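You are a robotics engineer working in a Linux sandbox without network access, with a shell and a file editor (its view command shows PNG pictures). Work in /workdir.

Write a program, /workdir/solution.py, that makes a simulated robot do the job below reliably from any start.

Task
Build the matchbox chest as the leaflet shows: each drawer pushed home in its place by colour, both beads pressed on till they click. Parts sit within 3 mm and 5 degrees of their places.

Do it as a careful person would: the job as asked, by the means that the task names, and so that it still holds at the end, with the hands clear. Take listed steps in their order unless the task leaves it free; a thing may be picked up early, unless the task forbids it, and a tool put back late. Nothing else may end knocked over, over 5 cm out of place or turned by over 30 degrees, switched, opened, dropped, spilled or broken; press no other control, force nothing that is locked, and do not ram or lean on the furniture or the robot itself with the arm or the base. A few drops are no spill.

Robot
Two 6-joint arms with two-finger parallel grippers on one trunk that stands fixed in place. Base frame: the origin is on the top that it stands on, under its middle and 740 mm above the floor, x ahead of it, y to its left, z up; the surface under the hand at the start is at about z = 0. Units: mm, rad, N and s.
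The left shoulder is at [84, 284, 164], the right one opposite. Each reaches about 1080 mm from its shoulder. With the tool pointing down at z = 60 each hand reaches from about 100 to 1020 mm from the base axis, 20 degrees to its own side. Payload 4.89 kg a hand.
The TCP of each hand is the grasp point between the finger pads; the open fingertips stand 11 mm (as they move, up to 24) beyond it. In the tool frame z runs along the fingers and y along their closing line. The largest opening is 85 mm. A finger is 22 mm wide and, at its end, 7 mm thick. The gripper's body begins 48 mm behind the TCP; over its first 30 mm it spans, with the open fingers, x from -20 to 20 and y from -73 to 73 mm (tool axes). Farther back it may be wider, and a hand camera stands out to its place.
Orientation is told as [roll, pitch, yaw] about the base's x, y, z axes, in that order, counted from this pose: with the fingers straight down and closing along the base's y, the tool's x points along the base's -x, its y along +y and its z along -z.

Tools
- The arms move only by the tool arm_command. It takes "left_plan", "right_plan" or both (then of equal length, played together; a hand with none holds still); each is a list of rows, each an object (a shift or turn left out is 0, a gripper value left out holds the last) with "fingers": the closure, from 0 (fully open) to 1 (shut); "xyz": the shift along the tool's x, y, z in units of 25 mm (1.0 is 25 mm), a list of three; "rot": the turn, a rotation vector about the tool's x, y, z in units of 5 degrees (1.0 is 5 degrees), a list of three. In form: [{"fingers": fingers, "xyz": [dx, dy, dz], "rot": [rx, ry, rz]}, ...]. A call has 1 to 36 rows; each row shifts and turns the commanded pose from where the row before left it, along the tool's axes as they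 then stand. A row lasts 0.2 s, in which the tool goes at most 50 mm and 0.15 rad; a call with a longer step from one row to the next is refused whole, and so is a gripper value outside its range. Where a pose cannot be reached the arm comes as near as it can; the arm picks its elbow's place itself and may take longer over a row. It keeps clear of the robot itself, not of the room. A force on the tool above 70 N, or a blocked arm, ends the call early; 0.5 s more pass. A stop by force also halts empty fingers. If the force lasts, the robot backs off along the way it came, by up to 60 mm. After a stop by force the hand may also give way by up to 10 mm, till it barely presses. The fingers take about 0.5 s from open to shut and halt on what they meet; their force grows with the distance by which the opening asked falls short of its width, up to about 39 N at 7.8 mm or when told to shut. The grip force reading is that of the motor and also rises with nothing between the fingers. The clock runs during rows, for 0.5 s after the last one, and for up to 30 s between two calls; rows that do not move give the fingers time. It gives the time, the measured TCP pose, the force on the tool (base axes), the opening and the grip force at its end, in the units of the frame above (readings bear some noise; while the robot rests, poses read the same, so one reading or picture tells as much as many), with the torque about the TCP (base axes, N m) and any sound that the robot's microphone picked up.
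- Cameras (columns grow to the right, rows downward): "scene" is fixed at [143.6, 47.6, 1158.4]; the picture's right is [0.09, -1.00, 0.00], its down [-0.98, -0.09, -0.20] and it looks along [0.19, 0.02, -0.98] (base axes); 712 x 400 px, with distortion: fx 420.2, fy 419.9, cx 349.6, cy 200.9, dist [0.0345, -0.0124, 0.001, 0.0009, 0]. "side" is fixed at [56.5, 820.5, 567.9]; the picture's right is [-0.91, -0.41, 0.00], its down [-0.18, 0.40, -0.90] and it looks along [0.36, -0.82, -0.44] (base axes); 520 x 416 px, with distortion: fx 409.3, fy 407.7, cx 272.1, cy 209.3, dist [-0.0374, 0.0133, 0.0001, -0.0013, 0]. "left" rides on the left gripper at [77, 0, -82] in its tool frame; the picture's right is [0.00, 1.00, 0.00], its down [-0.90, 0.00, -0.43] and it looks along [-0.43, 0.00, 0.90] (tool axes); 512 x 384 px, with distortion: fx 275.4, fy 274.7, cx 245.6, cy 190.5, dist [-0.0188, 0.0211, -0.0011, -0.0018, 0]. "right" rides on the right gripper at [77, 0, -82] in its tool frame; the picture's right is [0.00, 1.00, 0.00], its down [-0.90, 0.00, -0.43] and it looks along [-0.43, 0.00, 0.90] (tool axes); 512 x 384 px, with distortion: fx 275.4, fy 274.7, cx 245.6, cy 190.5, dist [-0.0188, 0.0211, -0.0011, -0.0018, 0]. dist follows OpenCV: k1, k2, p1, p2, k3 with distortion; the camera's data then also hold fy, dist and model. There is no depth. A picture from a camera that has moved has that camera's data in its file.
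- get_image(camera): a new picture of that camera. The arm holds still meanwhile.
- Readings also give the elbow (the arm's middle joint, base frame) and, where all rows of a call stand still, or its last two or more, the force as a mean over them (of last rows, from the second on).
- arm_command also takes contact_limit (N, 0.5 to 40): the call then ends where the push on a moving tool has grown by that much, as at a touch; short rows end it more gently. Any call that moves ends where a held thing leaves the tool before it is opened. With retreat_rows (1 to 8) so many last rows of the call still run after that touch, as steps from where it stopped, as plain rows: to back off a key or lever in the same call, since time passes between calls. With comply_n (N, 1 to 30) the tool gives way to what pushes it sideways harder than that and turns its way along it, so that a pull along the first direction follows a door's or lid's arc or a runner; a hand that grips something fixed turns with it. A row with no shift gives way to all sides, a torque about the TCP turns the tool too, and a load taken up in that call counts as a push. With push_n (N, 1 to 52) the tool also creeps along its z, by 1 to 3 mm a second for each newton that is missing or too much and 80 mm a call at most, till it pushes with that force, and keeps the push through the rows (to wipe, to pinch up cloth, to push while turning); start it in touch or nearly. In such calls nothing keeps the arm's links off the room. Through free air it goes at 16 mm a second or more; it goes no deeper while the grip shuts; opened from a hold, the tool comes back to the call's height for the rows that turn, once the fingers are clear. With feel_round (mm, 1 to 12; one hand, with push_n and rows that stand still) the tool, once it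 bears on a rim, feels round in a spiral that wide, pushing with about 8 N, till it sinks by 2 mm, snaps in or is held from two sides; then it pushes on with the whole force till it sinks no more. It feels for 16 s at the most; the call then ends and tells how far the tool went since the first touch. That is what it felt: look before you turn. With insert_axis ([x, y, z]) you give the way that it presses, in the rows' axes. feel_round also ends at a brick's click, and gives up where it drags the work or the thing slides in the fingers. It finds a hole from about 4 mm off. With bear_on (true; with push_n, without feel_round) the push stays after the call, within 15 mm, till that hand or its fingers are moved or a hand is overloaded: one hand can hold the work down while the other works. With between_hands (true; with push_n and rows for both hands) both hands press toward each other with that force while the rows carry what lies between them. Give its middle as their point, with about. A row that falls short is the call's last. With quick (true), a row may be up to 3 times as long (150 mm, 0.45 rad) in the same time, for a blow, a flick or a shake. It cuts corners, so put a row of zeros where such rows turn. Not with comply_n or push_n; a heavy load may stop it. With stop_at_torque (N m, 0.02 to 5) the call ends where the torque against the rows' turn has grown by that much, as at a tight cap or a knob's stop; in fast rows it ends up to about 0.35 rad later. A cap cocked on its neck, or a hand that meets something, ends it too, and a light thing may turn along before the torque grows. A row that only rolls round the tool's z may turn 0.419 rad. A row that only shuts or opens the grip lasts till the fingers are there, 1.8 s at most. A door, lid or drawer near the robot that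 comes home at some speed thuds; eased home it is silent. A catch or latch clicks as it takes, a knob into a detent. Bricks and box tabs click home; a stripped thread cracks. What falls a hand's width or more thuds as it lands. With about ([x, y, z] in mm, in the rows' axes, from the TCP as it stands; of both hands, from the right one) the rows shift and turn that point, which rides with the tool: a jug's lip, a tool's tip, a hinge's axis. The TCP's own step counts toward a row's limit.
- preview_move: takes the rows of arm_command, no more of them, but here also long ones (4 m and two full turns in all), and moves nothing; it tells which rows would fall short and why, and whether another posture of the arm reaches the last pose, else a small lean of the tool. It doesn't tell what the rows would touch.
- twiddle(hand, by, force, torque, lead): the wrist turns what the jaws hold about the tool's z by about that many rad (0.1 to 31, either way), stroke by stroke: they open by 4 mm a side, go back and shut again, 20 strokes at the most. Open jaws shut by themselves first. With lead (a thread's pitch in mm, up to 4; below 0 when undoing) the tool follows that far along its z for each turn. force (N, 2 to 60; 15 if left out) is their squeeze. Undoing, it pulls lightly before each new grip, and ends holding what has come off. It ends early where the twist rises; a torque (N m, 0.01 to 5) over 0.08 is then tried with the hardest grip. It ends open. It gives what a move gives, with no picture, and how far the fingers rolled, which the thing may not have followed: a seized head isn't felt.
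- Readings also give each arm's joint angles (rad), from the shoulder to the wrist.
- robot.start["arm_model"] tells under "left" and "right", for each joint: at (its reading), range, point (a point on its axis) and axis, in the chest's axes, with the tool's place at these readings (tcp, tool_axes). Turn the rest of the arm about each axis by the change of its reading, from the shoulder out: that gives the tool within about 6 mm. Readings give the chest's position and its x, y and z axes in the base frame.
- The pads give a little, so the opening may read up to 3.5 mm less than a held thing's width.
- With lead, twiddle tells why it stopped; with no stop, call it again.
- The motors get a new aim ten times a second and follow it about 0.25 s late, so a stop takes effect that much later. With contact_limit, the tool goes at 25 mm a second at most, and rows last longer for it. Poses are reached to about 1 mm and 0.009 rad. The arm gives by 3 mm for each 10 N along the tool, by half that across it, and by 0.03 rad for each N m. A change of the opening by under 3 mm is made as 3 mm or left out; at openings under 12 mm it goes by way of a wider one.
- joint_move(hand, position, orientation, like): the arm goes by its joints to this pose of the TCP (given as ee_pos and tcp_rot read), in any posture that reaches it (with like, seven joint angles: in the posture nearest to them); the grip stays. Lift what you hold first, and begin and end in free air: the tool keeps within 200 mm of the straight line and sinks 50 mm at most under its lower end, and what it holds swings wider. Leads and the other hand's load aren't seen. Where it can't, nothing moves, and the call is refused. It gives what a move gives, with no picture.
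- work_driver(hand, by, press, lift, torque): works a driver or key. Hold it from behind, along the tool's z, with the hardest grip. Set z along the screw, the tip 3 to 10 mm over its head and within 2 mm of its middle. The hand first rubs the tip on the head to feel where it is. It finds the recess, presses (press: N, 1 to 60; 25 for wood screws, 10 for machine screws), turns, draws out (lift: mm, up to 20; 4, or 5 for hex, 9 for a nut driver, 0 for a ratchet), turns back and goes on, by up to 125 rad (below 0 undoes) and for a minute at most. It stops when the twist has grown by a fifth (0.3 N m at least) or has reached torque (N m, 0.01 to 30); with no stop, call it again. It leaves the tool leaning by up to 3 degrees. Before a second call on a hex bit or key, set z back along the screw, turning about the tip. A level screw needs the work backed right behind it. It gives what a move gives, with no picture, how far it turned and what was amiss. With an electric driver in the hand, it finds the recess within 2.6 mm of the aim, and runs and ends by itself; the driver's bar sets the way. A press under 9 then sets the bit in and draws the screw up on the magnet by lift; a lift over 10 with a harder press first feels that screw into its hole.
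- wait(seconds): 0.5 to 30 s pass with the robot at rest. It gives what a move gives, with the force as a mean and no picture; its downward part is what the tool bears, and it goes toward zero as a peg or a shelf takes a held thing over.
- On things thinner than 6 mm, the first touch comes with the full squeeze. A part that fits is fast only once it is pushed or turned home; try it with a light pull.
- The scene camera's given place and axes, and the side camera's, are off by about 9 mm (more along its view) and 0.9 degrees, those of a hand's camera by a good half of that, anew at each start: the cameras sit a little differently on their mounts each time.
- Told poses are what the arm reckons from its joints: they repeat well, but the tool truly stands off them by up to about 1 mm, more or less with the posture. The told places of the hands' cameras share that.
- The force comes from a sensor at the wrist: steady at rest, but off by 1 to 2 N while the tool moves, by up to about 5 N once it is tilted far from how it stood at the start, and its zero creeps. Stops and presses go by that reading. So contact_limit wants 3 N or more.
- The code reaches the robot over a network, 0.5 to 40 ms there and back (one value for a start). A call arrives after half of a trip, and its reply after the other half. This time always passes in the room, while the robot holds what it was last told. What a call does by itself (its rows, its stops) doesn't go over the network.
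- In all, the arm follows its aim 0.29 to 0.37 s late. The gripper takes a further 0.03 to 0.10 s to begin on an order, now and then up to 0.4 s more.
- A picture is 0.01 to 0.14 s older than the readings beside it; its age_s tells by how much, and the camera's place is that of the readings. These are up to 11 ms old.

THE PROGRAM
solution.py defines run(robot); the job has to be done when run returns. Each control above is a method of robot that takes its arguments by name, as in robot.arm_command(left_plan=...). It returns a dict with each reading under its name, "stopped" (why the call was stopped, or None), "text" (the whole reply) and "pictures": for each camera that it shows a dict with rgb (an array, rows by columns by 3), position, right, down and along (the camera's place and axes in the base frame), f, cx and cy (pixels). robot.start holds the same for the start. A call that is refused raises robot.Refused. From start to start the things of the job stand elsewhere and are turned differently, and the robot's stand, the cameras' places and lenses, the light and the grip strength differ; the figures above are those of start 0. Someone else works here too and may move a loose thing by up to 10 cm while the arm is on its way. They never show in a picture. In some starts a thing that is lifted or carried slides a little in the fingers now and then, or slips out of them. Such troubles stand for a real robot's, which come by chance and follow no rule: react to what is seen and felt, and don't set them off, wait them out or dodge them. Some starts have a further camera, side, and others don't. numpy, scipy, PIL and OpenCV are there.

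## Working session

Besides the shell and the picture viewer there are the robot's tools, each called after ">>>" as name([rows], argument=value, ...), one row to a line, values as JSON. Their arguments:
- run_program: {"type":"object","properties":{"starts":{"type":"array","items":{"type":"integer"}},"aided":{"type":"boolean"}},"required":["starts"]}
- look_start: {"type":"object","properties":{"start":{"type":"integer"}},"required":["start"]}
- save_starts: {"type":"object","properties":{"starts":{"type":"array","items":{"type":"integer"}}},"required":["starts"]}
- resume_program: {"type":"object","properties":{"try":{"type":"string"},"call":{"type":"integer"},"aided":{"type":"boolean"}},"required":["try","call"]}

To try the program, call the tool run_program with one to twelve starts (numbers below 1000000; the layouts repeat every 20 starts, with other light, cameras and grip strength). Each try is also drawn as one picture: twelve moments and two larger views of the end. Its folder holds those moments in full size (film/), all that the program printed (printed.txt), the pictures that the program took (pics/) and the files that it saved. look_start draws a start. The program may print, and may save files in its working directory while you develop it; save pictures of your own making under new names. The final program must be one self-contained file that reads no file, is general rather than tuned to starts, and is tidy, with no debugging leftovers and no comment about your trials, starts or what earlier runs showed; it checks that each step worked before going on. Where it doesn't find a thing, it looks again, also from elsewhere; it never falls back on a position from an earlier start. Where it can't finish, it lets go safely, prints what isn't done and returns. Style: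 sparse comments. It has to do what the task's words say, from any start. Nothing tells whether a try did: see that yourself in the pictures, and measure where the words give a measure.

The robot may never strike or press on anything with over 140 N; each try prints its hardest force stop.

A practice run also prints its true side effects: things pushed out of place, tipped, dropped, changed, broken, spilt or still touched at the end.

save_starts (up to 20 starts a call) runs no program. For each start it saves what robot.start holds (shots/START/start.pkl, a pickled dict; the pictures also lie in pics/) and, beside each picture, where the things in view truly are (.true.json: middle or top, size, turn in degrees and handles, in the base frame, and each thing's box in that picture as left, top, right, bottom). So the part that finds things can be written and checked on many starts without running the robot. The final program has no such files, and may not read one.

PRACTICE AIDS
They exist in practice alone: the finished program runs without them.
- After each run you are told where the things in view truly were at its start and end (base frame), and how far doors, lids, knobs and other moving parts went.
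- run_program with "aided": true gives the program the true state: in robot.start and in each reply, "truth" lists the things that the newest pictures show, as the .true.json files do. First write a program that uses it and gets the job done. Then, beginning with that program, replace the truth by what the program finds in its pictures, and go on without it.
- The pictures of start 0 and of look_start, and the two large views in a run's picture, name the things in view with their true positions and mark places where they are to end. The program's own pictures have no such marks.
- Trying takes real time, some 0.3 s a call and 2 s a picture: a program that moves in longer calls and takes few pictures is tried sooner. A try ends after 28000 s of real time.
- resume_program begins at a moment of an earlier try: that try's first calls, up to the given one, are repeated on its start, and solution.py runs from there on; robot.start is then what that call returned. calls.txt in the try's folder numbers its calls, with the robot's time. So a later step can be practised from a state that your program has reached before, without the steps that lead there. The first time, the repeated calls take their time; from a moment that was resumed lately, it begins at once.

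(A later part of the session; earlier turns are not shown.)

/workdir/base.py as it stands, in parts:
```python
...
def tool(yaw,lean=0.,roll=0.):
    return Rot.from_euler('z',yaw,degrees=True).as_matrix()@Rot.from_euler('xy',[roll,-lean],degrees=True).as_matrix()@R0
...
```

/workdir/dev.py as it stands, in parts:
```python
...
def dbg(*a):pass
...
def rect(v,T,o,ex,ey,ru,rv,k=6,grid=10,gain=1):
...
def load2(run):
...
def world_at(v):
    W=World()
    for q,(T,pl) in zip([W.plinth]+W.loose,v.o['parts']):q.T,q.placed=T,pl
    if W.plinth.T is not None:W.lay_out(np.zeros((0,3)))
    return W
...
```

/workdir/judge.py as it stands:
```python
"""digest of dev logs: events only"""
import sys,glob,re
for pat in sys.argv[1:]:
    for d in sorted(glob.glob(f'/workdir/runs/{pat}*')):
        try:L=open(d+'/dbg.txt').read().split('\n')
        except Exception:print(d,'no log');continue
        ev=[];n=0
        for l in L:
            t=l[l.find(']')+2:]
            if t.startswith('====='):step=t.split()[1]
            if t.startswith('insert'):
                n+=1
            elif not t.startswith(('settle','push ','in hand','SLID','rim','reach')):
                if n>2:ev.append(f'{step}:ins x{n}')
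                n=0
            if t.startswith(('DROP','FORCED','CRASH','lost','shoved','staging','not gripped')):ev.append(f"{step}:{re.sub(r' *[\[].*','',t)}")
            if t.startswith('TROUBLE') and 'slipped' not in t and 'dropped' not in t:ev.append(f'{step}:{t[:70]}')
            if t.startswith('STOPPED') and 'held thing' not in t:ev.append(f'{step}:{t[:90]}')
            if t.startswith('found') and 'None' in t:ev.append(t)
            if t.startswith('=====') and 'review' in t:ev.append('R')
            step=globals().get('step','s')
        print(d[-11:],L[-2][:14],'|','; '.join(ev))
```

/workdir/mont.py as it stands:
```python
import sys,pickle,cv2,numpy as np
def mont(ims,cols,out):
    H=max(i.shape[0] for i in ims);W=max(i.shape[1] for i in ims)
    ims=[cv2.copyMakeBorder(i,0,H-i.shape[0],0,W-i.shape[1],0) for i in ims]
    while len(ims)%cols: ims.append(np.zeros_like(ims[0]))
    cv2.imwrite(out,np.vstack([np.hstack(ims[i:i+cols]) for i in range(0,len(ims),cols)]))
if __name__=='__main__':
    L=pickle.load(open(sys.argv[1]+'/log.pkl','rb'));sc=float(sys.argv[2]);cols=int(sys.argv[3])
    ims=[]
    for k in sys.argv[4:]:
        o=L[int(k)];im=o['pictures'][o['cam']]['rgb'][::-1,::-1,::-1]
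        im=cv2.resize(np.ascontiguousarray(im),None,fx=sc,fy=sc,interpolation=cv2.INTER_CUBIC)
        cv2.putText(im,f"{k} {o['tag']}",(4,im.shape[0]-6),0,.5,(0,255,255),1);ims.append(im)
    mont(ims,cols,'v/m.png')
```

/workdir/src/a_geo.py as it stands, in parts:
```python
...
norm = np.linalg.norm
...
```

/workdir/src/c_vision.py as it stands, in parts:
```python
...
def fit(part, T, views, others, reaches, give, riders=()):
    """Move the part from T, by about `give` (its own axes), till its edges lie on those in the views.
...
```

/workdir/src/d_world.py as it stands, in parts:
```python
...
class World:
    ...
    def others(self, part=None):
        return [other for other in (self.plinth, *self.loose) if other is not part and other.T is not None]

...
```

>>> run_program(starts=[0,4,8,9,12,13,14,15,16,17,18,19])

```text
start 0: the program ran to its end; ended at 491 s after 358 calls; force stops 0; side effects: none; picture: runs/038_start0/film.png
truly, at the start (base frame, mm): chest storey middle [483.0, 49.0, 26.0], turned 107.0 degrees; matchbox drawer middle [464.0, -279.0, 22.0], turned -56.0 degrees; matchbox drawer middle [439.0, -362.0, 22.0], turned -90.0 degrees; chest storey middle [376.0, 75.0, 26.0], turned -90.0 degrees; matchbox drawer middle [390.0, -463.0, 22.0], turned -170.0 degrees; matchbox drawer middle [326.0, -284.0, 22.0], turned -147.0 degrees; chest storey middle [240.0, 102.0, 26.0], turned -75.0 degrees; matchbox drawer middle [314.0, -362.0, 22.0], turned -90.0 degrees; matchbox drawer middle [286.0, -448.0, 22.0], turned 144.0 degrees; chest top middle [462.0, 228.0, 17.0], turned -23.0 degrees; crest middle [284.0, 225.0, 33.0], turned -90.0 degrees; corner bead middle [254.0, -15.0, 20.0], turned -165.0 degrees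; corner bead middle [195.0, -88.0, 8.0], turned -40.0 degrees; chest kit leaflet middle [642.0, -137.0, 133.0], turned -91.0 degrees; chest plinth middle [389.0, -120.0, 68.0], turned -90.0 degrees; chest kit board middle [374.0, -120.0, 11.0], turned -90.0 degrees
truly, at the end (base frame, mm): chest storey middle [390.0, -120.0, 38.0], turned -90.0 degrees; matchbox drawer middle [464.0, -279.0, 22.0], turned -56.0 degrees; matchbox drawer middle [439.0, -362.0, 22.0], turned -90.0 degrees; chest storey middle [390.0, -119.0, 92.0], turned -90.0 degrees; matchbox drawer middle [390.0, -463.0, 22.0], turned -170.0 degrees; matchbox drawer middle [326.0, -284.0, 22.0], turned -147.0 degrees; chest storey middle [390.0, -119.0, 65.0], turned -90.0 degrees; matchbox drawer middle [314.0, -362.0, 22.0], turned -90.0 degrees; matchbox drawer middle [286.0, -448.0, 22.0], turned 144.0 degrees; chest top middle [390.0, -120.0, 110.0], turned 90.0 degrees; crest middle [284.0, 225.0, 33.0], turned -90.0 degrees; corner bead middle [253.0, -15.0, 20.0], turned -166.0 degrees; corner bead middle [195.0, -88.0, 8.0], turned -40.0 degrees; beech block middle [284.0, -695.0, 14.0], turned -90.0 degrees; stain bottle middle [164.0, -682.0, 39.0], turned -90.0 degrees; wax brush middle [169.0, -762.0, 45.0], turned -90.0 degrees
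storey 1: the storey was dropped
top: the top was dropped
Not done: left bead, right bead, crest, blue drawer of storey 1, green drawer of storey 1, red drawer of storey 2, blue drawer of storey 2, green drawer of storey 3, red drawer of storey 3.

start 4: the program ran to its end; ended at 564 s after 428 calls; force stops 0; side effects: none; picture: runs/038_start4/film.png
truly, at the start (base frame, mm): chest storey middle [474.0, 75.0, 26.0], turned -90.0 degrees; matchbox drawer middle [421.0, -258.0, 22.0], turned 47.0 degrees; matchbox drawer middle [452.0, -370.0, 22.0], turned -136.0 degrees; chest storey middle [376.0, 75.0, 26.0], turned -90.0 degrees; matchbox drawer middle [437.0, -530.0, 22.0], turned -88.0 degrees; matchbox drawer middle [290.0, -291.0, 22.0], turned -109.0 degrees; chest storey middle [292.0, 20.0, 26.0], turned 80.0 degrees; matchbox drawer middle [314.0, -362.0, 22.0], turned -90.0 degrees; matchbox drawer middle [279.0, -462.0, 22.0], turned -76.0 degrees; chest top middle [495.0, 284.0, 17.0], turned -115.0 degrees; crest middle [284.0, 225.0, 33.0], turned -90.0 degrees; corner bead middle [164.0, -92.0, 8.0], turned -34.0 degrees; corner bead middle [176.0, -192.0, 8.0], turned 113.0 degrees; chest kit leaflet middle [646.0, -136.0, 133.0], turned -88.0 degrees; chest plinth middle [389.0, -120.0, 68.0], turned -90.0 degrees; chest kit board middle [374.0, -120.0, 11.0], turned -90.0 degrees
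truly, at the end (base frame, mm): chest storey middle [390.0, -120.0, 65.0], turned -90.0 degrees; matchbox drawer middle [421.0, -258.0, 22.0], turned 47.0 degrees; matchbox drawer middle [452.0, -370.0, 22.0], turned -136.0 degrees; chest storey middle [390.0, -121.0, 92.0], turned -90.0 degrees; matchbox drawer middle [437.0, -530.0, 22.0], turned -88.0 degrees; matchbox drawer middle [290.0, -291.0, 22.0], turned -109.0 degrees; chest storey middle [389.0, -120.0, 38.0], turned -90.0 degrees; matchbox drawer middle [314.0, -362.0, 22.0], turned -90.0 degrees; matchbox drawer middle [279.0, -462.0, 22.0], turned -76.0 degrees; chest top middle [390.0, -120.0, 110.0], turned -90.0 degrees; crest middle [284.0, 225.0, 33.0], turned -90.0 degrees; corner bead middle [164.0, -92.0, 8.0], turned -34.0 degrees; corner bead middle [176.0, -192.0, 8.0], turned 113.0 degrees; beech block middle [284.0, -695.0, 14.0], turned -90.0 degrees; stain bottle middle [164.0, -682.0, 39.0], turned -90.0 degrees; wax brush middle [169.0, -762.0, 45.0], turned -90.0 degrees
storey 1: the storey was dropped
storey 2: the storey slipped out of the fingers
top: the top was dropped
Not done: left bead, right bead, crest, blue drawer of storey 1, green drawer of storey 1, red drawer of storey 2, blue drawer of storey 2, green drawer of storey 3, red drawer of storey 3.

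start 8: the program ran to its end; ended at 516 s after 377 calls; force stops 0; side effects: none; picture: runs/038_start8/film.png
truly, at the start (base frame, mm): chest storey middle [474.0, 125.0, 26.0], turned -90.0 degrees; matchbox drawer middle [403.0, -229.0, 22.0], turned -94.0 degrees; matchbox drawer middle [439.0, -312.0, 22.0], turned -90.0 degrees; chest storey middle [360.0, 127.0, 26.0], turned -171.0 degrees; matchbox drawer middle [375.0, -444.0, 22.0], turned -2.0 degrees; matchbox drawer middle [314.0, -220.0, 22.0], turned -90.0 degrees; chest storey middle [217.0, 140.0, 24.0], turned 108.0 degrees; matchbox drawer middle [314.0, -312.0, 22.0], turned -90.0 degrees; matchbox drawer middle [292.0, -411.0, 22.0], turned 50.0 degrees; chest top middle [388.0, 262.0, 17.0], turned 24.0 degrees; crest middle [284.0, 275.0, 33.0], turned -90.0 degrees; corner bead middle [164.0, 19.0, 8.0], turned 158.0 degrees; corner bead middle [198.0, -149.0, 8.0], turned 33.0 degrees; chest kit leaflet middle [641.0, -54.0, 133.0], turned -89.0 degrees; chest plinth middle [389.0, -70.0, 68.0], turned -90.0 degrees; chest kit board middle [374.0, -70.0, 11.0], turned -90.0 degrees
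truly, at the end (base frame, mm): chest storey middle [389.0, -70.0, 92.0], turned -90.0 degrees; matchbox drawer middle [403.0, -229.0, 22.0], turned -94.0 degrees; matchbox drawer middle [439.0, -312.0, 22.0], turned -90.0 degrees; chest storey middle [389.0, -71.0, 65.0], turned -90.0 degrees; matchbox drawer middle [375.0, -444.0, 22.0], turned -2.0 degrees; matchbox drawer middle [314.0, -220.0, 22.0], turned -90.0 degrees; chest storey middle [389.0, -71.0, 38.0], turned -90.0 degrees; matchbox drawer middle [314.0, -312.0, 22.0], turned -90.0 degrees; matchbox drawer middle [292.0, -411.0, 22.0], turned 50.0 degrees; chest top middle [389.0, -70.0, 110.0], turned -90.0 degrees; crest middle [284.0, 275.0, 33.0], turned -90.0 degrees; corner bead middle [164.0, 19.0, 8.0], turned 158.0 degrees; corner bead middle [198.0, -149.0, 8.0], turned 33.0 degrees; beech block middle [284.0, -645.0, 14.0], turned -90.0 degrees; stain bottle middle [164.0, -632.0, 39.0], turned -90.0 degrees; wax brush middle [169.0, -712.0, 45.0], turned -90.0 degrees
storey 2: the storey was dropped
top: the top was dropped
Not done: left bead, right bead, crest, blue drawer of storey 1, green drawer of storey 1, red drawer of storey 2, blue drawer of storey 2, green drawer of storey 3, red drawer of storey 3.

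start 9: the program ran to its end; ended at 575 s after 405 calls; force stops 0; side effects: none; picture: runs/038_start9/film.png
truly, at the start (base frame, mm): chest storey middle [474.0, 75.0, 26.0], turned -90.0 degrees; matchbox drawer middle [487.0, -274.0, 22.0], turned 169.0 degrees; matchbox drawer middle [451.0, -397.0, 22.0], turned -72.0 degrees; chest storey middle [376.0, 75.0, 26.0], turned -90.0 degrees; matchbox drawer middle [435.0, -520.0, 22.0], turned -54.0 degrees; matchbox drawer middle [280.0, -237.0, 22.0], turned -27.0 degrees; chest storey middle [174.0, 66.0, 20.0], turned -5.0 degrees; matchbox drawer middle [319.0, -414.0, 22.0], turned -143.0 degrees; matchbox drawer middle [319.0, -506.0, 22.0], turned -106.0 degrees; chest top middle [361.0, 259.0, 17.0], turned 99.0 degrees; crest middle [284.0, 225.0, 33.0], turned -90.0 degrees; corner bead middle [239.0, -148.0, 20.0], turned 78.0 degrees; corner bead middle [214.0, -217.0, 8.0], turned -128.0 degrees; chest kit leaflet middle [644.0, -106.0, 133.0], turned -88.0 degrees; chest plinth middle [389.0, -120.0, 68.0], turned -90.0 degrees; chest kit board middle [374.0, -120.0, 11.0], turned -90.0 degrees
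truly, at the end (base frame, mm): chest storey middle [390.0, -120.0, 92.0], turned 90.0 degrees; matchbox drawer middle [487.0, -274.0, 22.0], turned 169.0 degrees; matchbox drawer middle [451.0, -397.0, 22.0], turned -72.0 degrees; chest storey middle [390.0, -120.0, 38.0], turned -90.0 degrees; matchbox drawer middle [435.0, -520.0, 22.0], turned -54.0 degrees; matchbox drawer middle [280.0, -237.0, 22.0], turned -27.0 degrees; chest storey middle [390.0, -120.0, 65.0], turned -90.0 degrees; matchbox drawer middle [319.0, -414.0, 22.0], turned -143.0 degrees; matchbox drawer middle [319.0, -506.0, 22.0], turned -106.0 degrees; chest top middle [390.0, -120.0, 110.0], turned 90.0 degrees; crest middle [284.0, 225.0, 33.0], turned -90.0 degrees; corner bead middle [239.0, -148.0, 20.0], turned 78.0 degrees; corner bead middle [214.0, -217.0, 8.0], turned -128.0 degrees; beech block middle [284.0, -695.0, 14.0], turned -90.0 degrees; stain bottle middle [164.0, -682.0, 39.0], turned -90.0 degrees; burnisher middle [89.0, -682.0, 39.0], turned -90.0 degrees
storey 3: the storey was dropped
top: the top was dropped
Not done: left bead, right bead, crest, blue drawer of storey 1, green drawer of storey 1, red drawer of storey 2, blue drawer of storey 2, green drawer of storey 3, red drawer of storey 3.

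start 12: the program ran to its end; ended at 467 s after 350 calls; force stops 0; side effects: none; picture: runs/038_start12/film.png
truly, at the start (base frame, mm): chest storey middle [423.0, -27.0, 26.0], turned -91.0 degrees; matchbox drawer middle [390.0, -260.0, 22.0], turned 12.0 degrees; matchbox drawer middle [389.0, -362.0, 22.0], turned -90.0 degrees; chest storey middle [326.0, 75.0, 26.0], turned -90.0 degrees; matchbox drawer middle [425.0, -497.0, 22.0], turned 43.0 degrees; matchbox drawer middle [249.0, -245.0, 22.0], turned -127.0 degrees; chest storey middle [148.0, 117.0, 22.0], turned -133.0 degrees; matchbox drawer middle [269.0, -340.0, 22.0], turned 176.0 degrees; matchbox drawer middle [272.0, -529.0, 22.0], turned 89.0 degrees; chest top middle [342.0, 261.0, 17.0], turned -47.0 degrees; crest middle [234.0, 225.0, 33.0], turned -90.0 degrees; corner bead middle [142.0, -45.0, 9.0], turned -2.0 degrees; corner bead middle [130.0, -168.0, 8.0], turned 149.0 degrees; chest kit leaflet middle [589.0, -120.0, 133.0], turned -90.0 degrees; chest plinth middle [339.0, -120.0, 68.0], turned -90.0 degrees; chest kit board middle [324.0, -120.0, 11.0], turned -90.0 degrees
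truly, at the end (base frame, mm): chest storey middle [340.0, -120.0, 65.0], turned -90.0 degrees; matchbox drawer middle [390.0, -260.0, 22.0], turned 12.0 degrees; matchbox drawer middle [389.0, -362.0, 22.0], turned -90.0 degrees; chest storey middle [339.0, -121.0, 38.0], turned -90.0 degrees; matchbox drawer middle [425.0, -497.0, 22.0], turned 43.0 degrees; matchbox drawer middle [249.0, -245.0, 22.0], turned -127.0 degrees; chest storey middle [339.0, -120.0, 92.0], turned -90.0 degrees; matchbox drawer middle [269.0, -340.0, 22.0], turned 176.0 degrees; matchbox drawer middle [272.0, -529.0, 22.0], turned 89.0 degrees; chest top middle [339.0, -120.0, 110.0], turned 89.0 degrees; crest middle [234.0, 225.0, 33.0], turned -90.0 degrees; corner bead middle [142.0, -45.0, 9.0], turned -2.0 degrees; corner bead middle [130.0, -168.0, 8.0], turned 149.0 degrees; beech block middle [234.0, -695.0, 14.0], turned -90.0 degrees; stain bottle middle [114.0, -682.0, 39.0], turned -90.0 degrees; wax brush middle [119.0, -762.0, 45.0], turned -90.0 degrees
storey 2: the storey was dropped
top: the top was dropped
Not done: left bead, right bead, crest, blue drawer of storey 1, green drawer of storey 1, red drawer of storey 2, blue drawer of storey 2, green drawer of storey 3, red drawer of storey 3.

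start 13: the program ran to its end; ended at 745 s after 523 calls; force stops 0; side effects: none; picture: runs/038_start13/film.png
truly, at the start (base frame, mm): chest storey middle [474.0, 75.0, 26.0], turned -90.0 degrees; matchbox drawer middle [396.0, -294.0, 22.0], turned -96.0 degrees; matchbox drawer middle [439.0, -362.0, 22.0], turned -90.0 degrees; chest storey middle [376.0, 75.0, 26.0], turned -90.0 degrees; matchbox drawer middle [468.0, -503.0, 22.0], turned 18.0 degrees; matchbox drawer middle [301.0, -286.0, 22.0], turned 123.0 degrees; chest storey middle [212.0, 62.0, 24.0], turned 149.0 degrees; matchbox drawer middle [314.0, -362.0, 22.0], turned -90.0 degrees; matchbox drawer middle [303.0, -493.0, 22.0], turned -97.0 degrees; chest top middle [497.0, 288.0, 17.0], turned -75.0 degrees; crest middle [284.0, 225.0, 33.0], turned -90.0 degrees; corner bead middle [237.0, -232.0, 20.0], turned -5.0 degrees; chest kit leaflet middle [642.0, -146.0, 133.0], turned -91.0 degrees; chest plinth middle [389.0, -120.0, 68.0], turned -90.0 degrees; chest kit board middle [374.0, -120.0, 11.0], turned -90.0 degrees
truly, at the end (base frame, mm): chest storey middle [389.0, -120.0, 92.0], turned 91.0 degrees; matchbox drawer middle [396.0, -294.0, 22.0], turned -96.0 degrees; matchbox drawer middle [439.0, -362.0, 22.0], turned -90.0 degrees; chest storey middle [389.0, -120.0, 65.0], turned -90.0 degrees; matchbox drawer middle [468.0, -503.0, 22.0], turned 18.0 degrees; matchbox drawer middle [301.0, -286.0, 22.0], turned 123.0 degrees; chest storey middle [389.0, -120.0, 38.0], turned -90.0 degrees; matchbox drawer middle [314.0, -362.0, 22.0], turned -90.0 degrees; matchbox drawer middle [303.0, -493.0, 22.0], turned -97.0 degrees; chest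 top middle [389.0, -120.0, 110.0], turned -89.0 degrees; crest middle [284.0, 225.0, 33.0], turned -90.0 degrees; corner bead middle [183.0, -166.0, 8.0], turned 15.0 degrees; corner bead middle [237.0, -232.0, 20.0], turned -5.0 degrees; beech block middle [284.0, -695.0, 14.0], turned -90.0 degrees; stain bottle middle [164.0, -682.0, 39.0], turned -90.0 degrees; wax brush middle [169.0, -762.0, 45.0], turned -90.0 degrees
storey 3: the storey was dropped
top: the top was dropped
top: the top slipped out of the fingers
Not done: left bead, right bead, crest, blue drawer of storey 1, green drawer of storey 1, red drawer of storey 2, blue drawer of storey 2, green drawer of storey 3, red drawer of storey 3.

start 14: the program ran to its end; ended at 541 s after 403 calls; force stops 0; side effects: none; picture: runs/038_start14/film.png
truly, at the start (base frame, mm): chest storey middle [494.0, 36.0, 26.0], turned 89.0 degrees; matchbox drawer middle [471.0, -291.0, 22.0], turned 105.0 degrees; matchbox drawer middle [439.0, -362.0, 22.0], turned -90.0 degrees; chest storey middle [402.0, 72.0, 26.0], turned -84.0 degrees; matchbox drawer middle [439.0, -454.0, 22.0], turned -90.0 degrees; matchbox drawer middle [290.0, -223.0, 22.0], turned -90.0 degrees; chest storey middle [217.0, 8.0, 25.0], turned 179.0 degrees; matchbox drawer middle [309.0, -334.0, 22.0], turned 92.0 degrees; matchbox drawer middle [250.0, -493.0, 22.0], turned 9.0 degrees; chest top middle [382.0, 237.0, 17.0], turned -123.0 degrees; crest middle [284.0, 225.0, 33.0], turned -90.0 degrees; corner bead middle [183.0, -122.0, 8.0], turned 134.0 degrees; corner bead middle [182.0, -198.0, 8.0], turned -53.0 degrees; chest kit leaflet middle [639.0, -123.0, 133.0], turned -89.0 degrees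; chest plinth middle [389.0, -120.0, 68.0], turned -90.0 degrees; chest kit board middle [374.0, -120.0, 11.0], turned -90.0 degrees
truly, at the end (base frame, mm): chest storey middle [390.0, -121.0, 65.0], turned -90.0 degrees; matchbox drawer middle [471.0, -291.0, 22.0], turned 105.0 degrees; matchbox drawer middle [439.0, -362.0, 22.0], turned -90.0 degrees; chest storey middle [390.0, -121.0, 38.0], turned -90.0 degrees; matchbox drawer middle [439.0, -454.0, 22.0], turned -90.0 degrees; matchbox drawer middle [290.0, -223.0, 22.0], turned -90.0 degrees; chest storey middle [389.0, -121.0, 92.0], turned 90.0 degrees; matchbox drawer middle [309.0, -334.0, 22.0], turned 92.0 degrees; matchbox drawer middle [250.0, -493.0, 22.0], turned 9.0 degrees; chest top middle [390.0, -121.0, 110.0], turned -90.0 degrees; crest middle [284.0, 225.0, 33.0], turned -90.0 degrees; corner bead middle [183.0, -122.0, 8.0], turned 134.0 degrees; corner bead middle [182.0, -198.0, 8.0], turned -53.0 degrees; beech block middle [284.0, -695.0, 14.0], turned -90.0 degrees; stain bottle middle [164.0, -682.0, 39.0], turned -90.0 degrees; wax brush middle [169.0, -762.0, 45.0], turned -90.0 degrees
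storey 1: the storey was dropped
top: the top was dropped
Not done: left bead, right bead, crest, blue drawer of storey 1, green drawer of storey 1, red drawer of storey 2, blue drawer of storey 2, green drawer of storey 3, red drawer of storey 3.

start 15: the program ran to its end; ended at 1349 s after 834 calls; force stops 0; side effects: none; picture: runs/038_start15/film.png
truly, at the start (base frame, mm): chest storey middle [474.0, 75.0, 26.0], turned -90.0 degrees; matchbox drawer middle [473.0, -210.0, 22.0], turned -155.0 degrees; matchbox drawer middle [414.0, -349.0, 22.0], turned 169.0 degrees; chest storey middle [376.0, 75.0, 26.0], turned -90.0 degrees; matchbox drawer middle [439.0, -454.0, 22.0], turned -90.0 degrees; matchbox drawer middle [326.0, -257.0, 22.0], turned 13.0 degrees; chest storey middle [190.0, 220.0, 14.0], turned 89.0 degrees; matchbox drawer middle [280.0, -373.0, 22.0], turned -145.0 degrees; matchbox drawer middle [325.0, -493.0, 22.0], turned -141.0 degrees; chest top middle [378.0, 260.0, 17.0], turned -34.0 degrees; crest middle [284.0, 225.0, 33.0], turned -90.0 degrees; corner bead middle [229.0, -76.0, 20.0], turned 24.0 degrees; corner bead middle [197.0, -173.0, 8.0], turned 40.0 degrees; chest kit leaflet middle [643.0, -181.0, 133.0], turned -92.0 degrees; chest plinth middle [389.0, -120.0, 68.0], turned -90.0 degrees; chest kit board middle [374.0, -120.0, 11.0], turned -90.0 degrees
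truly, at the end (base frame, mm): chest storey middle [296.0, -112.0, 63.0], turned -23.0 degrees; matchbox drawer middle [473.0, -210.0, 22.0], turned -155.0 degrees; matchbox drawer middle [414.0, -349.0, 22.0], turned 169.0 degrees; chest storey middle [391.0, -121.0, 41.0], turned -90.0 degrees; matchbox drawer middle [439.0, -454.0, 22.0], turned -90.0 degrees; matchbox drawer middle [326.0, -257.0, 22.0], turned 13.0 degrees; chest storey middle [190.0, 220.0, 14.0], turned 89.0 degrees; matchbox drawer middle [280.0, -373.0, 22.0], turned -145.0 degrees; matchbox drawer middle [325.0, -493.0, 22.0], turned -141.0 degrees; chest top middle [378.0, 260.0, 17.0], turned -34.0 degrees; crest middle [284.0, 225.0, 33.0], turned -90.0 degrees; corner bead middle [229.0, -76.0, 20.0], turned 24.0 degrees; corner bead middle [197.0, -173.0, 8.0], turned 40.0 degrees; beech block middle [284.0, -695.0, 14.0], turned -90.0 degrees; stain bottle middle [164.0, -682.0, 39.0], turned -90.0 degrees; wax brush middle [169.0, -762.0, 45.0], turned -90.0 degrees
storey 2: the storey was dropped
Not done: storey 2, storey 3, top, left bead, right bead, crest, blue drawer of storey 1, green drawer of storey 1, red drawer of storey 2, blue drawer of storey 2, green drawer of storey 3, red drawer of storey 3.

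start 16: the program ran to its end; ended at 486 s after 361 calls; force stops 0; side effects: none; picture: runs/038_start16/film.png
truly, at the start (base frame, mm): chest storey middle [474.0, 75.0, 26.0], turned -90.0 degrees; matchbox drawer middle [452.0, -296.0, 22.0], turned 94.0 degrees; matchbox drawer middle [465.0, -382.0, 22.0], turned -122.0 degrees; chest storey middle [362.0, 101.0, 26.0], turned -1.0 degrees; matchbox drawer middle [339.0, -437.0, 22.0], turned -117.0 degrees; matchbox drawer middle [314.0, -270.0, 22.0], turned -90.0 degrees; chest storey middle [165.0, 33.0, 20.0], turned -133.0 degrees; matchbox drawer middle [314.0, -362.0, 22.0], turned -90.0 degrees; matchbox drawer middle [293.0, -530.0, 22.0], turned -120.0 degrees; chest top middle [427.0, 268.0, 17.0], turned 169.0 degrees; crest middle [284.0, 225.0, 33.0], turned -90.0 degrees; corner bead middle [198.0, -71.0, 8.0], turned -161.0 degrees; corner bead middle [270.0, -207.0, 20.0], turned 127.0 degrees; chest kit leaflet middle [639.0, -120.0, 133.0], turned -90.0 degrees; chest plinth middle [389.0, -120.0, 68.0], turned -90.0 degrees; chest kit board middle [374.0, -120.0, 11.0], turned -90.0 degrees
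truly, at the end (base frame, mm): chest storey middle [390.0, -121.0, 92.0], turned -90.0 degrees; matchbox drawer middle [452.0, -296.0, 22.0], turned 94.0 degrees; matchbox drawer middle [465.0, -382.0, 22.0], turned -122.0 degrees; chest storey middle [389.0, -121.0, 65.0], turned -90.0 degrees; matchbox drawer middle [339.0, -437.0, 22.0], turned -117.0 degrees; matchbox drawer middle [314.0, -270.0, 22.0], turned -90.0 degrees; chest storey middle [389.0, -121.0, 38.0], turned -90.0 degrees; matchbox drawer middle [314.0, -362.0, 22.0], turned -90.0 degrees; matchbox drawer middle [293.0, -530.0, 22.0], turned -120.0 degrees; chest top middle [390.0, -120.0, 110.0], turned -90.0 degrees; crest middle [284.0, 225.0, 33.0], turned -90.0 degrees; corner bead middle [198.0, -71.0, 8.0], turned -161.0 degrees; corner bead middle [270.0, -207.0, 20.0], turned 127.0 degrees; beech block middle [284.0, -695.0, 14.0], turned -90.0 degrees; stain bottle middle [164.0, -682.0, 39.0], turned -90.0 degrees
storey 1: the storey was dropped
top: the top was dropped
Not done: left bead, right bead, crest, blue drawer of storey 1, green drawer of storey 1, red drawer of storey 2, blue drawer of storey 2, green drawer of storey 3, red drawer of storey 3.

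start 17: the program ran to its end; ended at 583 s after 444 calls; force stops 0; side effects: none; picture: runs/038_start17/film.png
truly, at the start (base frame, mm): chest storey middle [474.0, 125.0, 26.0], turned -90.0 degrees; matchbox drawer middle [384.0, -194.0, 22.0], turned 114.0 degrees; matchbox drawer middle [402.0, -305.0, 22.0], turned 54.0 degrees; chest storey middle [384.0, 123.0, 26.0], turned 86.0 degrees; matchbox drawer middle [395.0, -430.0, 22.0], turned -13.0 degrees; matchbox drawer middle [277.0, -175.0, 22.0], turned 176.0 degrees; chest storey middle [228.0, 77.0, 26.0], turned -67.0 degrees; matchbox drawer middle [233.0, -266.0, 22.0], turned -36.0 degrees; matchbox drawer middle [289.0, -402.0, 22.0], turned 111.0 degrees; chest top middle [450.0, 363.0, 14.0], turned -163.0 degrees; crest middle [284.0, 275.0, 33.0], turned -90.0 degrees; corner bead middle [201.0, -19.0, 8.0], turned -68.0 degrees; corner bead middle [200.0, -91.0, 8.0], turned 65.0 degrees; chest kit leaflet middle [646.0, -26.0, 133.0], turned -89.0 degrees; chest plinth middle [389.0, -70.0, 68.0], turned -90.0 degrees; chest kit board middle [374.0, -70.0, 11.0], turned -90.0 degrees
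truly, at the end (base frame, mm): chest storey middle [390.0, -71.0, 92.0], turned -90.0 degrees; matchbox drawer middle [384.0, -194.0, 22.0], turned 114.0 degrees; matchbox drawer middle [402.0, -305.0, 22.0], turned 54.0 degrees; chest storey middle [390.0, -70.0, 65.0], turned -90.0 degrees; matchbox drawer middle [395.0, -430.0, 22.0], turned -13.0 degrees; matchbox drawer middle [277.0, -175.0, 22.0], turned 176.0 degrees; chest storey middle [390.0, -71.0, 38.0], turned -90.0 degrees; matchbox drawer middle [233.0, -266.0, 22.0], turned -36.0 degrees; matchbox drawer middle [289.0, -402.0, 22.0], turned 111.0 degrees; chest top middle [390.0, -70.0, 110.0], turned 90.0 degrees; crest middle [284.0, 275.0, 33.0], turned -90.0 degrees; corner bead middle [201.0, -19.0, 8.0], turned -68.0 degrees; corner bead middle [200.0, -91.0, 8.0], turned 65.0 degrees; beech block middle [284.0, -645.0, 14.0], turned -90.0 degrees; stain bottle middle [164.0, -632.0, 39.0], turned -90.0 degrees; wax brush middle [169.0, -712.0, 45.0], turned -90.0 degrees
storey 1: the storey was dropped
storey 3: the storey slipped out of the fingers
top: the top was dropped
Not done: left bead, right bead, crest, blue drawer of storey 1, green drawer of storey 1, red drawer of storey 2, blue drawer of storey 2, green drawer of storey 3, red drawer of storey 3.

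start 18: the program ran to its end; ended at 453 s after 340 calls; force stops 0; side effects: none; picture: runs/038_start18/film.png
truly, at the start (base frame, mm): chest storey middle [474.0, 75.0, 26.0], turned -90.0 degrees; matchbox drawer middle [481.0, -233.0, 22.0], turned 135.0 degrees; matchbox drawer middle [421.0, -385.0, 22.0], turned 80.0 degrees; chest storey middle [376.0, 75.0, 26.0], turned -90.0 degrees; matchbox drawer middle [446.0, -484.0, 22.0], turned -161.0 degrees; matchbox drawer middle [313.0, -253.0, 22.0], turned 134.0 degrees; chest storey middle [162.0, 20.0, 20.0], turned -33.0 degrees; matchbox drawer middle [314.0, -362.0, 22.0], turned -90.0 degrees; matchbox drawer middle [280.0, -463.0, 22.0], turned -156.0 degrees; chest top middle [397.0, 231.0, 17.0], turned -90.0 degrees; crest middle [284.0, 225.0, 33.0], turned -90.0 degrees; corner bead middle [203.0, -84.0, 8.0], turned 62.0 degrees; corner bead middle [165.0, -141.0, 8.0], turned -21.0 degrees; chest kit leaflet middle [646.0, -9.0, 133.0], turned -91.0 degrees; chest plinth middle [389.0, -120.0, 68.0], turned -90.0 degrees; chest kit board middle [374.0, -120.0, 11.0], turned -90.0 degrees
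truly, at the end (base frame, mm): chest storey middle [390.0, -121.0, 92.0], turned -90.0 degrees; matchbox drawer middle [481.0, -233.0, 22.0], turned 135.0 degrees; matchbox drawer middle [421.0, -385.0, 22.0], turned 80.0 degrees; chest storey middle [390.0, -121.0, 65.0], turned -90.0 degrees; matchbox drawer middle [446.0, -484.0, 22.0], turned -161.0 degrees; matchbox drawer middle [313.0, -253.0, 22.0], turned 134.0 degrees; chest storey middle [390.0, -121.0, 38.0], turned -90.0 degrees; matchbox drawer middle [314.0, -362.0, 22.0], turned -90.0 degrees; matchbox drawer middle [280.0, -463.0, 22.0], turned -156.0 degrees; chest top middle [390.0, -121.0, 110.0], turned -90.0 degrees; crest middle [284.0, 225.0, 33.0], turned -90.0 degrees; corner bead middle [203.0, -84.0, 8.0], turned 62.0 degrees; corner bead middle [165.0, -141.0, 8.0], turned -21.0 degrees; beech block middle [284.0, -695.0, 14.0], turned -90.0 degrees; stain bottle middle [164.0, -682.0, 39.0], turned -90.0 degrees; wax brush middle [169.0, -762.0, 45.0], turned -90.0 degrees
storey 3: the storey was dropped
top: the top was dropped
Not done: left bead, right bead, crest, blue drawer of storey 1, green drawer of storey 1, red drawer of storey 2, blue drawer of storey 2, green drawer of storey 3, red drawer of storey 3.

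start 19: the program ran to its end; ended at 489 s after 369 calls; force stops 0; side effects: none; picture: runs/038_start19/film.png
truly, at the start (base frame, mm): chest storey middle [436.0, 136.0, 26.0], turned -81.0 degrees; matchbox drawer middle [442.0, -190.0, 22.0], turned -170.0 degrees; matchbox drawer middle [376.0, -319.0, 22.0], turned 158.0 degrees; chest storey middle [326.0, 125.0, 26.0], turned -90.0 degrees; matchbox drawer middle [373.0, -416.0, 22.0], turned 126.0 degrees; matchbox drawer middle [275.0, -193.0, 22.0], turned -96.0 degrees; chest storey middle [128.0, 196.0, 21.0], turned 140.0 degrees; matchbox drawer middle [264.0, -355.0, 22.0], turned 162.0 degrees; matchbox drawer middle [273.0, -478.0, 22.0], turned -34.0 degrees; chest top middle [430.0, 297.0, 17.0], turned 161.0 degrees; crest middle [234.0, 275.0, 33.0], turned -90.0 degrees; corner bead middle [182.0, -66.0, 20.0], turned -135.0 degrees; corner bead middle [186.0, -130.0, 20.0], turned -134.0 degrees; chest kit leaflet middle [598.0, -87.0, 133.0], turned -91.0 degrees; chest plinth middle [339.0, -70.0, 68.0], turned -90.0 degrees; chest kit board middle [324.0, -70.0, 11.0], turned -90.0 degrees
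truly, at the end (base frame, mm): chest storey middle [339.0, -71.0, 65.0], turned -90.0 degrees; matchbox drawer middle [442.0, -190.0, 22.0], turned -170.0 degrees; matchbox drawer middle [376.0, -319.0, 22.0], turned 158.0 degrees; chest storey middle [339.0, -71.0, 38.0], turned -90.0 degrees; matchbox drawer middle [373.0, -416.0, 22.0], turned 126.0 degrees; matchbox drawer middle [275.0, -193.0, 22.0], turned -96.0 degrees; chest storey middle [339.0, -71.0, 92.0], turned -90.0 degrees; matchbox drawer middle [264.0, -355.0, 22.0], turned 162.0 degrees; matchbox drawer middle [273.0, -478.0, 22.0], turned -34.0 degrees; chest top middle [339.0, -70.0, 110.0], turned -90.0 degrees; crest middle [234.0, 275.0, 33.0], turned -90.0 degrees; corner bead middle [182.0, -66.0, 20.0], turned -135.0 degrees; corner bead middle [186.0, -130.0, 20.0], turned -134.0 degrees; beech block middle [234.0, -645.0, 14.0], turned -90.0 degrees; stain bottle middle [114.0, -632.0, 39.0], turned -90.0 degrees; match carton middle [629.0, -670.0, 25.0], turned -85.0 degrees
storey 2: the storey was dropped
top: the top was dropped
Not done: left bead, right bead, crest, blue drawer of storey 1, green drawer of storey 1, red drawer of storey 2, blue drawer of storey 2, green drawer of storey 3, red drawer of storey 3.
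```

```bash
cd /workdir && python3 judge.py 038 | cut -c1-330; sed -n '/===== 1/,$p' runs/038_start15/dbg.txt | grep -v "reach \|settle\|best" | cut -c1-150 | head -50
```

```text
/038_start0 [358 491s p81] | 0:FORCED DROP storey; 0:ins x4; 3:FORCED DROP top
038_start12 [350 467s p84] | 1:FORCED DROP storey; 3:FORCED DROP top
038_start13 [523 745s p125 | 2:FORCED DROP storey; 3:FORCED DROP top; 3:DROP top; 3:lost top; 3:shoved top; 3:lost top; 3:shoved top; 3:lost top; 3:shoved top; 3:lost top
038_start14 [403 541s p87] | 0:FORCED DROP storey; 0:ins x4; 1:ins x4; 3:FORCED DROP top
038_start15 [834 1349s p18 | 1:FORCED DROP storey; 1:shoved storey; 1:lost storey; 1:shoved storey; 1:lost storey; 1:shoved storey; 1:lost storey; 1:shoved storey; 1:lost storey; 1:shoved storey; 1:lost storey; 1:shoved storey; 1:lost storey; 1:shoved storey; 1:lost storey; 1:shoved storey; 1:lost storey; 1:shoved storey; 1:lost
038_start16 [361 486s p88] | 0:FORCED DROP storey; 3:FORCED DROP top
038_start17 [444 583s p107 | 0:FORCED DROP storey; 2:DROP storey; 2:DROP storey; 3:FORCED DROP top
038_start18 [340 453s p81] | 2:FORCED DROP storey; 3:FORCED DROP top
038_start19 [369 489s p87] | 1:FORCED DROP storey; 3:FORCED DROP top
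/038_start4 [428 564s p104 | 0:FORCED DROP storey; 1:DROP storey; 2:lost storey; 3:FORCED DROP top
/038_start8 [377 516s p91] | 1:FORCED DROP storey; 3:FORCED DROP top
/038_start9 [405 574s p96] | 2:FORCED DROP storey; 2:shoved storey; 2:lost storey; 3:FORCED DROP top
[146 183s p40] ===== 1 storey 2
[152 194s p42] examined storey [474.9  75.7  25.4] y-90 t0 0.88 2
[154 194s p42] plan left cost 0.0 72 [-90.  -0.  -0.] [-90.  -0.   0.]
[154 194s p42] chest [ 390.5  -119.82   11.77] 0.01 0.61
[154 194s p42] support [-0.11  0.13 -0.  ] 0.01 0.46
[157 199s p43] hover storey [ 0.07 -0.06 -0.06] [0.11 0.11] 0.92
[160 204s p43] down [-0.28  0.15 -0.97] [0.4 0.5 0.4]
[162 206s p43] grab storey 58 58.0
[163 207s p43] lift [-0.  0. 33.]
[165 212s p43] FORCED DROP storey [ 389.9 -120.4  156.8] y-90 t0 17 19
[165 212s p43] TROUBLE the storey was dropped
[176 220s p46] chest [ 390.82 -118.21   11.3 ] 0.08 0.12
[176 220s p46] verify storey 0.0 [-2.53  1.46  1.05] 1.1 0.17
[190 243s p50] found again storey [ 296.4 -111.3   62. ] y-2 t90
[196 253s p52] examined storey [ 296.3 -111.2   62.8] y-2 t90 0.8 2
[206 272s p52] shoved storey [ 296.3 -111.2   62.8] y-2 t90 [ 0.4  0.9 -0. ] 0 0 [  0.           0.         103.65362521]
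[206 272s p52] lost storey [ 296.3 -111.2   62.8] y-2 t90
[219 290s p56] found again storey [ 296.3 -111.4   62.6] y-2 t90
[225 300s p58] examined storey [ 296.3 -111.2   62.7] y-2 t90 0.8 2
[235 318s p58] shoved storey [ 296.3 -111.2   62.7] y-2 t90 [ 0.4  0.9 -0. ] 30 0 [  0.           0.         103.57400385]
[235 318s p58] lost storey [ 296.3 -111.2   62.7] y-2 t90
[248 336s p62] found again storey [ 296.2 -111.4   62.5] y-2 t90
[254 346s p64] examined storey [ 296.3 -111.5   62.7] y135 t90 0.8 2
[264 365s p64] shoved storey [ 296.3 -111.5   62.7] y135 t90 [-0.4 -0.9  0. ] 0 0 [  0.           0.         103.57190046]
[264 365s p64] lost storey [ 296.3 -111.5   62.7] y135 t90
[277 384s p68] found again storey [ 296.4 -111.4   62.6] y-2 t90
[283 395s p70] examined storey [ 296.3 -111.5   62.6] y-2 t90 0.8 2
[293 413s p70] shoved storey [ 296.3 -111.5   62.6] y-2 t90 [ 0.4  0.9 -0. ] -45 0 [  0.           0.         103.56109562]
[293 413s p70] lost storey [ 296.3 -111.5   62.6] y-2 t90
[306 434s p74] found again storey [ 296.3 -111.3   62.6] y-2 t90
[312 446s p76] examined storey [ 296.2 -111.4   62.8] y-2 t90 0.78 2
[322 464s p76] shoved storey [ 296.2 -111.4   62.8] y-2 t90 [ 0.4  0.9 -0. ] 75 0 [  0.           0.         103.78984309]
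[322 464s p76] lost storey [ 296.2 -111.4   62.8] y-2 t90
[335 479s p80] found again storey [ 296.3 -111.3   62.5] y-2 t90
[341 493s p82] examined storey [ 296.2 -111.3   62.9] y-2 t90 0.81 2
[351 512s p82] shoved storey [ 296.2 -111.3   62.9] y-2 t90 [ 0.4  0.9 -0. ] -90 0 [  0.           0.         103.81638805]
[351 512s p82] lost storey [ 296.2 -111.3   62.9] y-2 t90
[364 532s p86] found again storey [ 296.3 -111.5   62.4] y-2 t90
[370 545s p88] examined storey [ 296.4 -111.5   62.8] y-2 t90 0.81 2
[380 564s p88] shoved storey [ 296.4 -111.5   62.8] y-2 t90 [ 0.4  0.9 -0. ] 120 0 [  0.           0.         103.69680183]
[380 564s p88] lost storey [ 296.4 -111.5   62.8] y-2 t90
[393 579s p92] found again storey [ 296.4 -111.4   62.3] y-2 t90
[399 592s p94] examined storey [ 296.3 -111.3   62.8] y-2 t90 0.81 2
[409 612s p94] shoved storey [ 296.3 -111.3   62.8] y-2 t90 [ 0.4  0.9 -0. ] -135 0 [  0.          0.        103.7154176]
[409 612s p94] lost storey [ 296.3 -111.3   62.8] y-2 t90
[423 634s p98] found again storey [ 296.4 -111.5   62.6] y-2 t90
[429 652s p100] examined storey [ 296.3 -111.5   62.8] y135 t90 0.79 2
[439 671s p100] shoved storey [ 296.3 -111.5   62.8] y135 t90 [-0.4 -0.9  0. ] 30 0 [  0.           0.         103.71317972]
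[439 671s p100] lost storey [ 296.3 -111.5   62.8] y135 t90
[452 692s p104] found again storey [ 296.2 -111.5   62.6] y-2 t90
```

```bash
cd /workdir && cat > t55.py <<'E'
from dev import *
import re
def events(run,name):
    out=[]
    for l in open(f'runs/{run}/dbg.txt'):
        m=re.match(r'\[\d+ \d+s p(\d+)\] (hover|examined) '+name,l)
        if m:out.append((m[2],int(m[1]),l.strip()))
    return out
if __name__=='__main__':
    ims=[]
    for run,name in (('038_start0','top'),('038_start12','top'),('038_start16','top'),('038_start9','storey')):
        V,c=load2(run);row=[]
        hs=[p for k,p,l in events(run,name) if k=='hover']
        for p in (hs[0],hs[-1]) if name=='top' else (hs[-2],hs[-1]):
            v=V[p-1];W=world_at(v)
            q=min([q for q in W.loose if q.name==name and q.T is not None and not q.placed],key=lambda q:norm(q.middle-v.tool[:3,3]))
            T,s=fit(q,q.T,[v],W.others(q),(2,1),(1,1,.5,.5,.5,1))
            h=q.shape.corners[:,2].max()
            im=rect(v,T,(0,0,h),(0,1,0),(1,0,0),(-75,75),(-32,32),k=6,grid=1000)
            ims.append(im)
    mont(ims,2,'v/m.png')
E
OMP_NUM_THREADS=1 python3 t55.py
```

```text
(no output)
```

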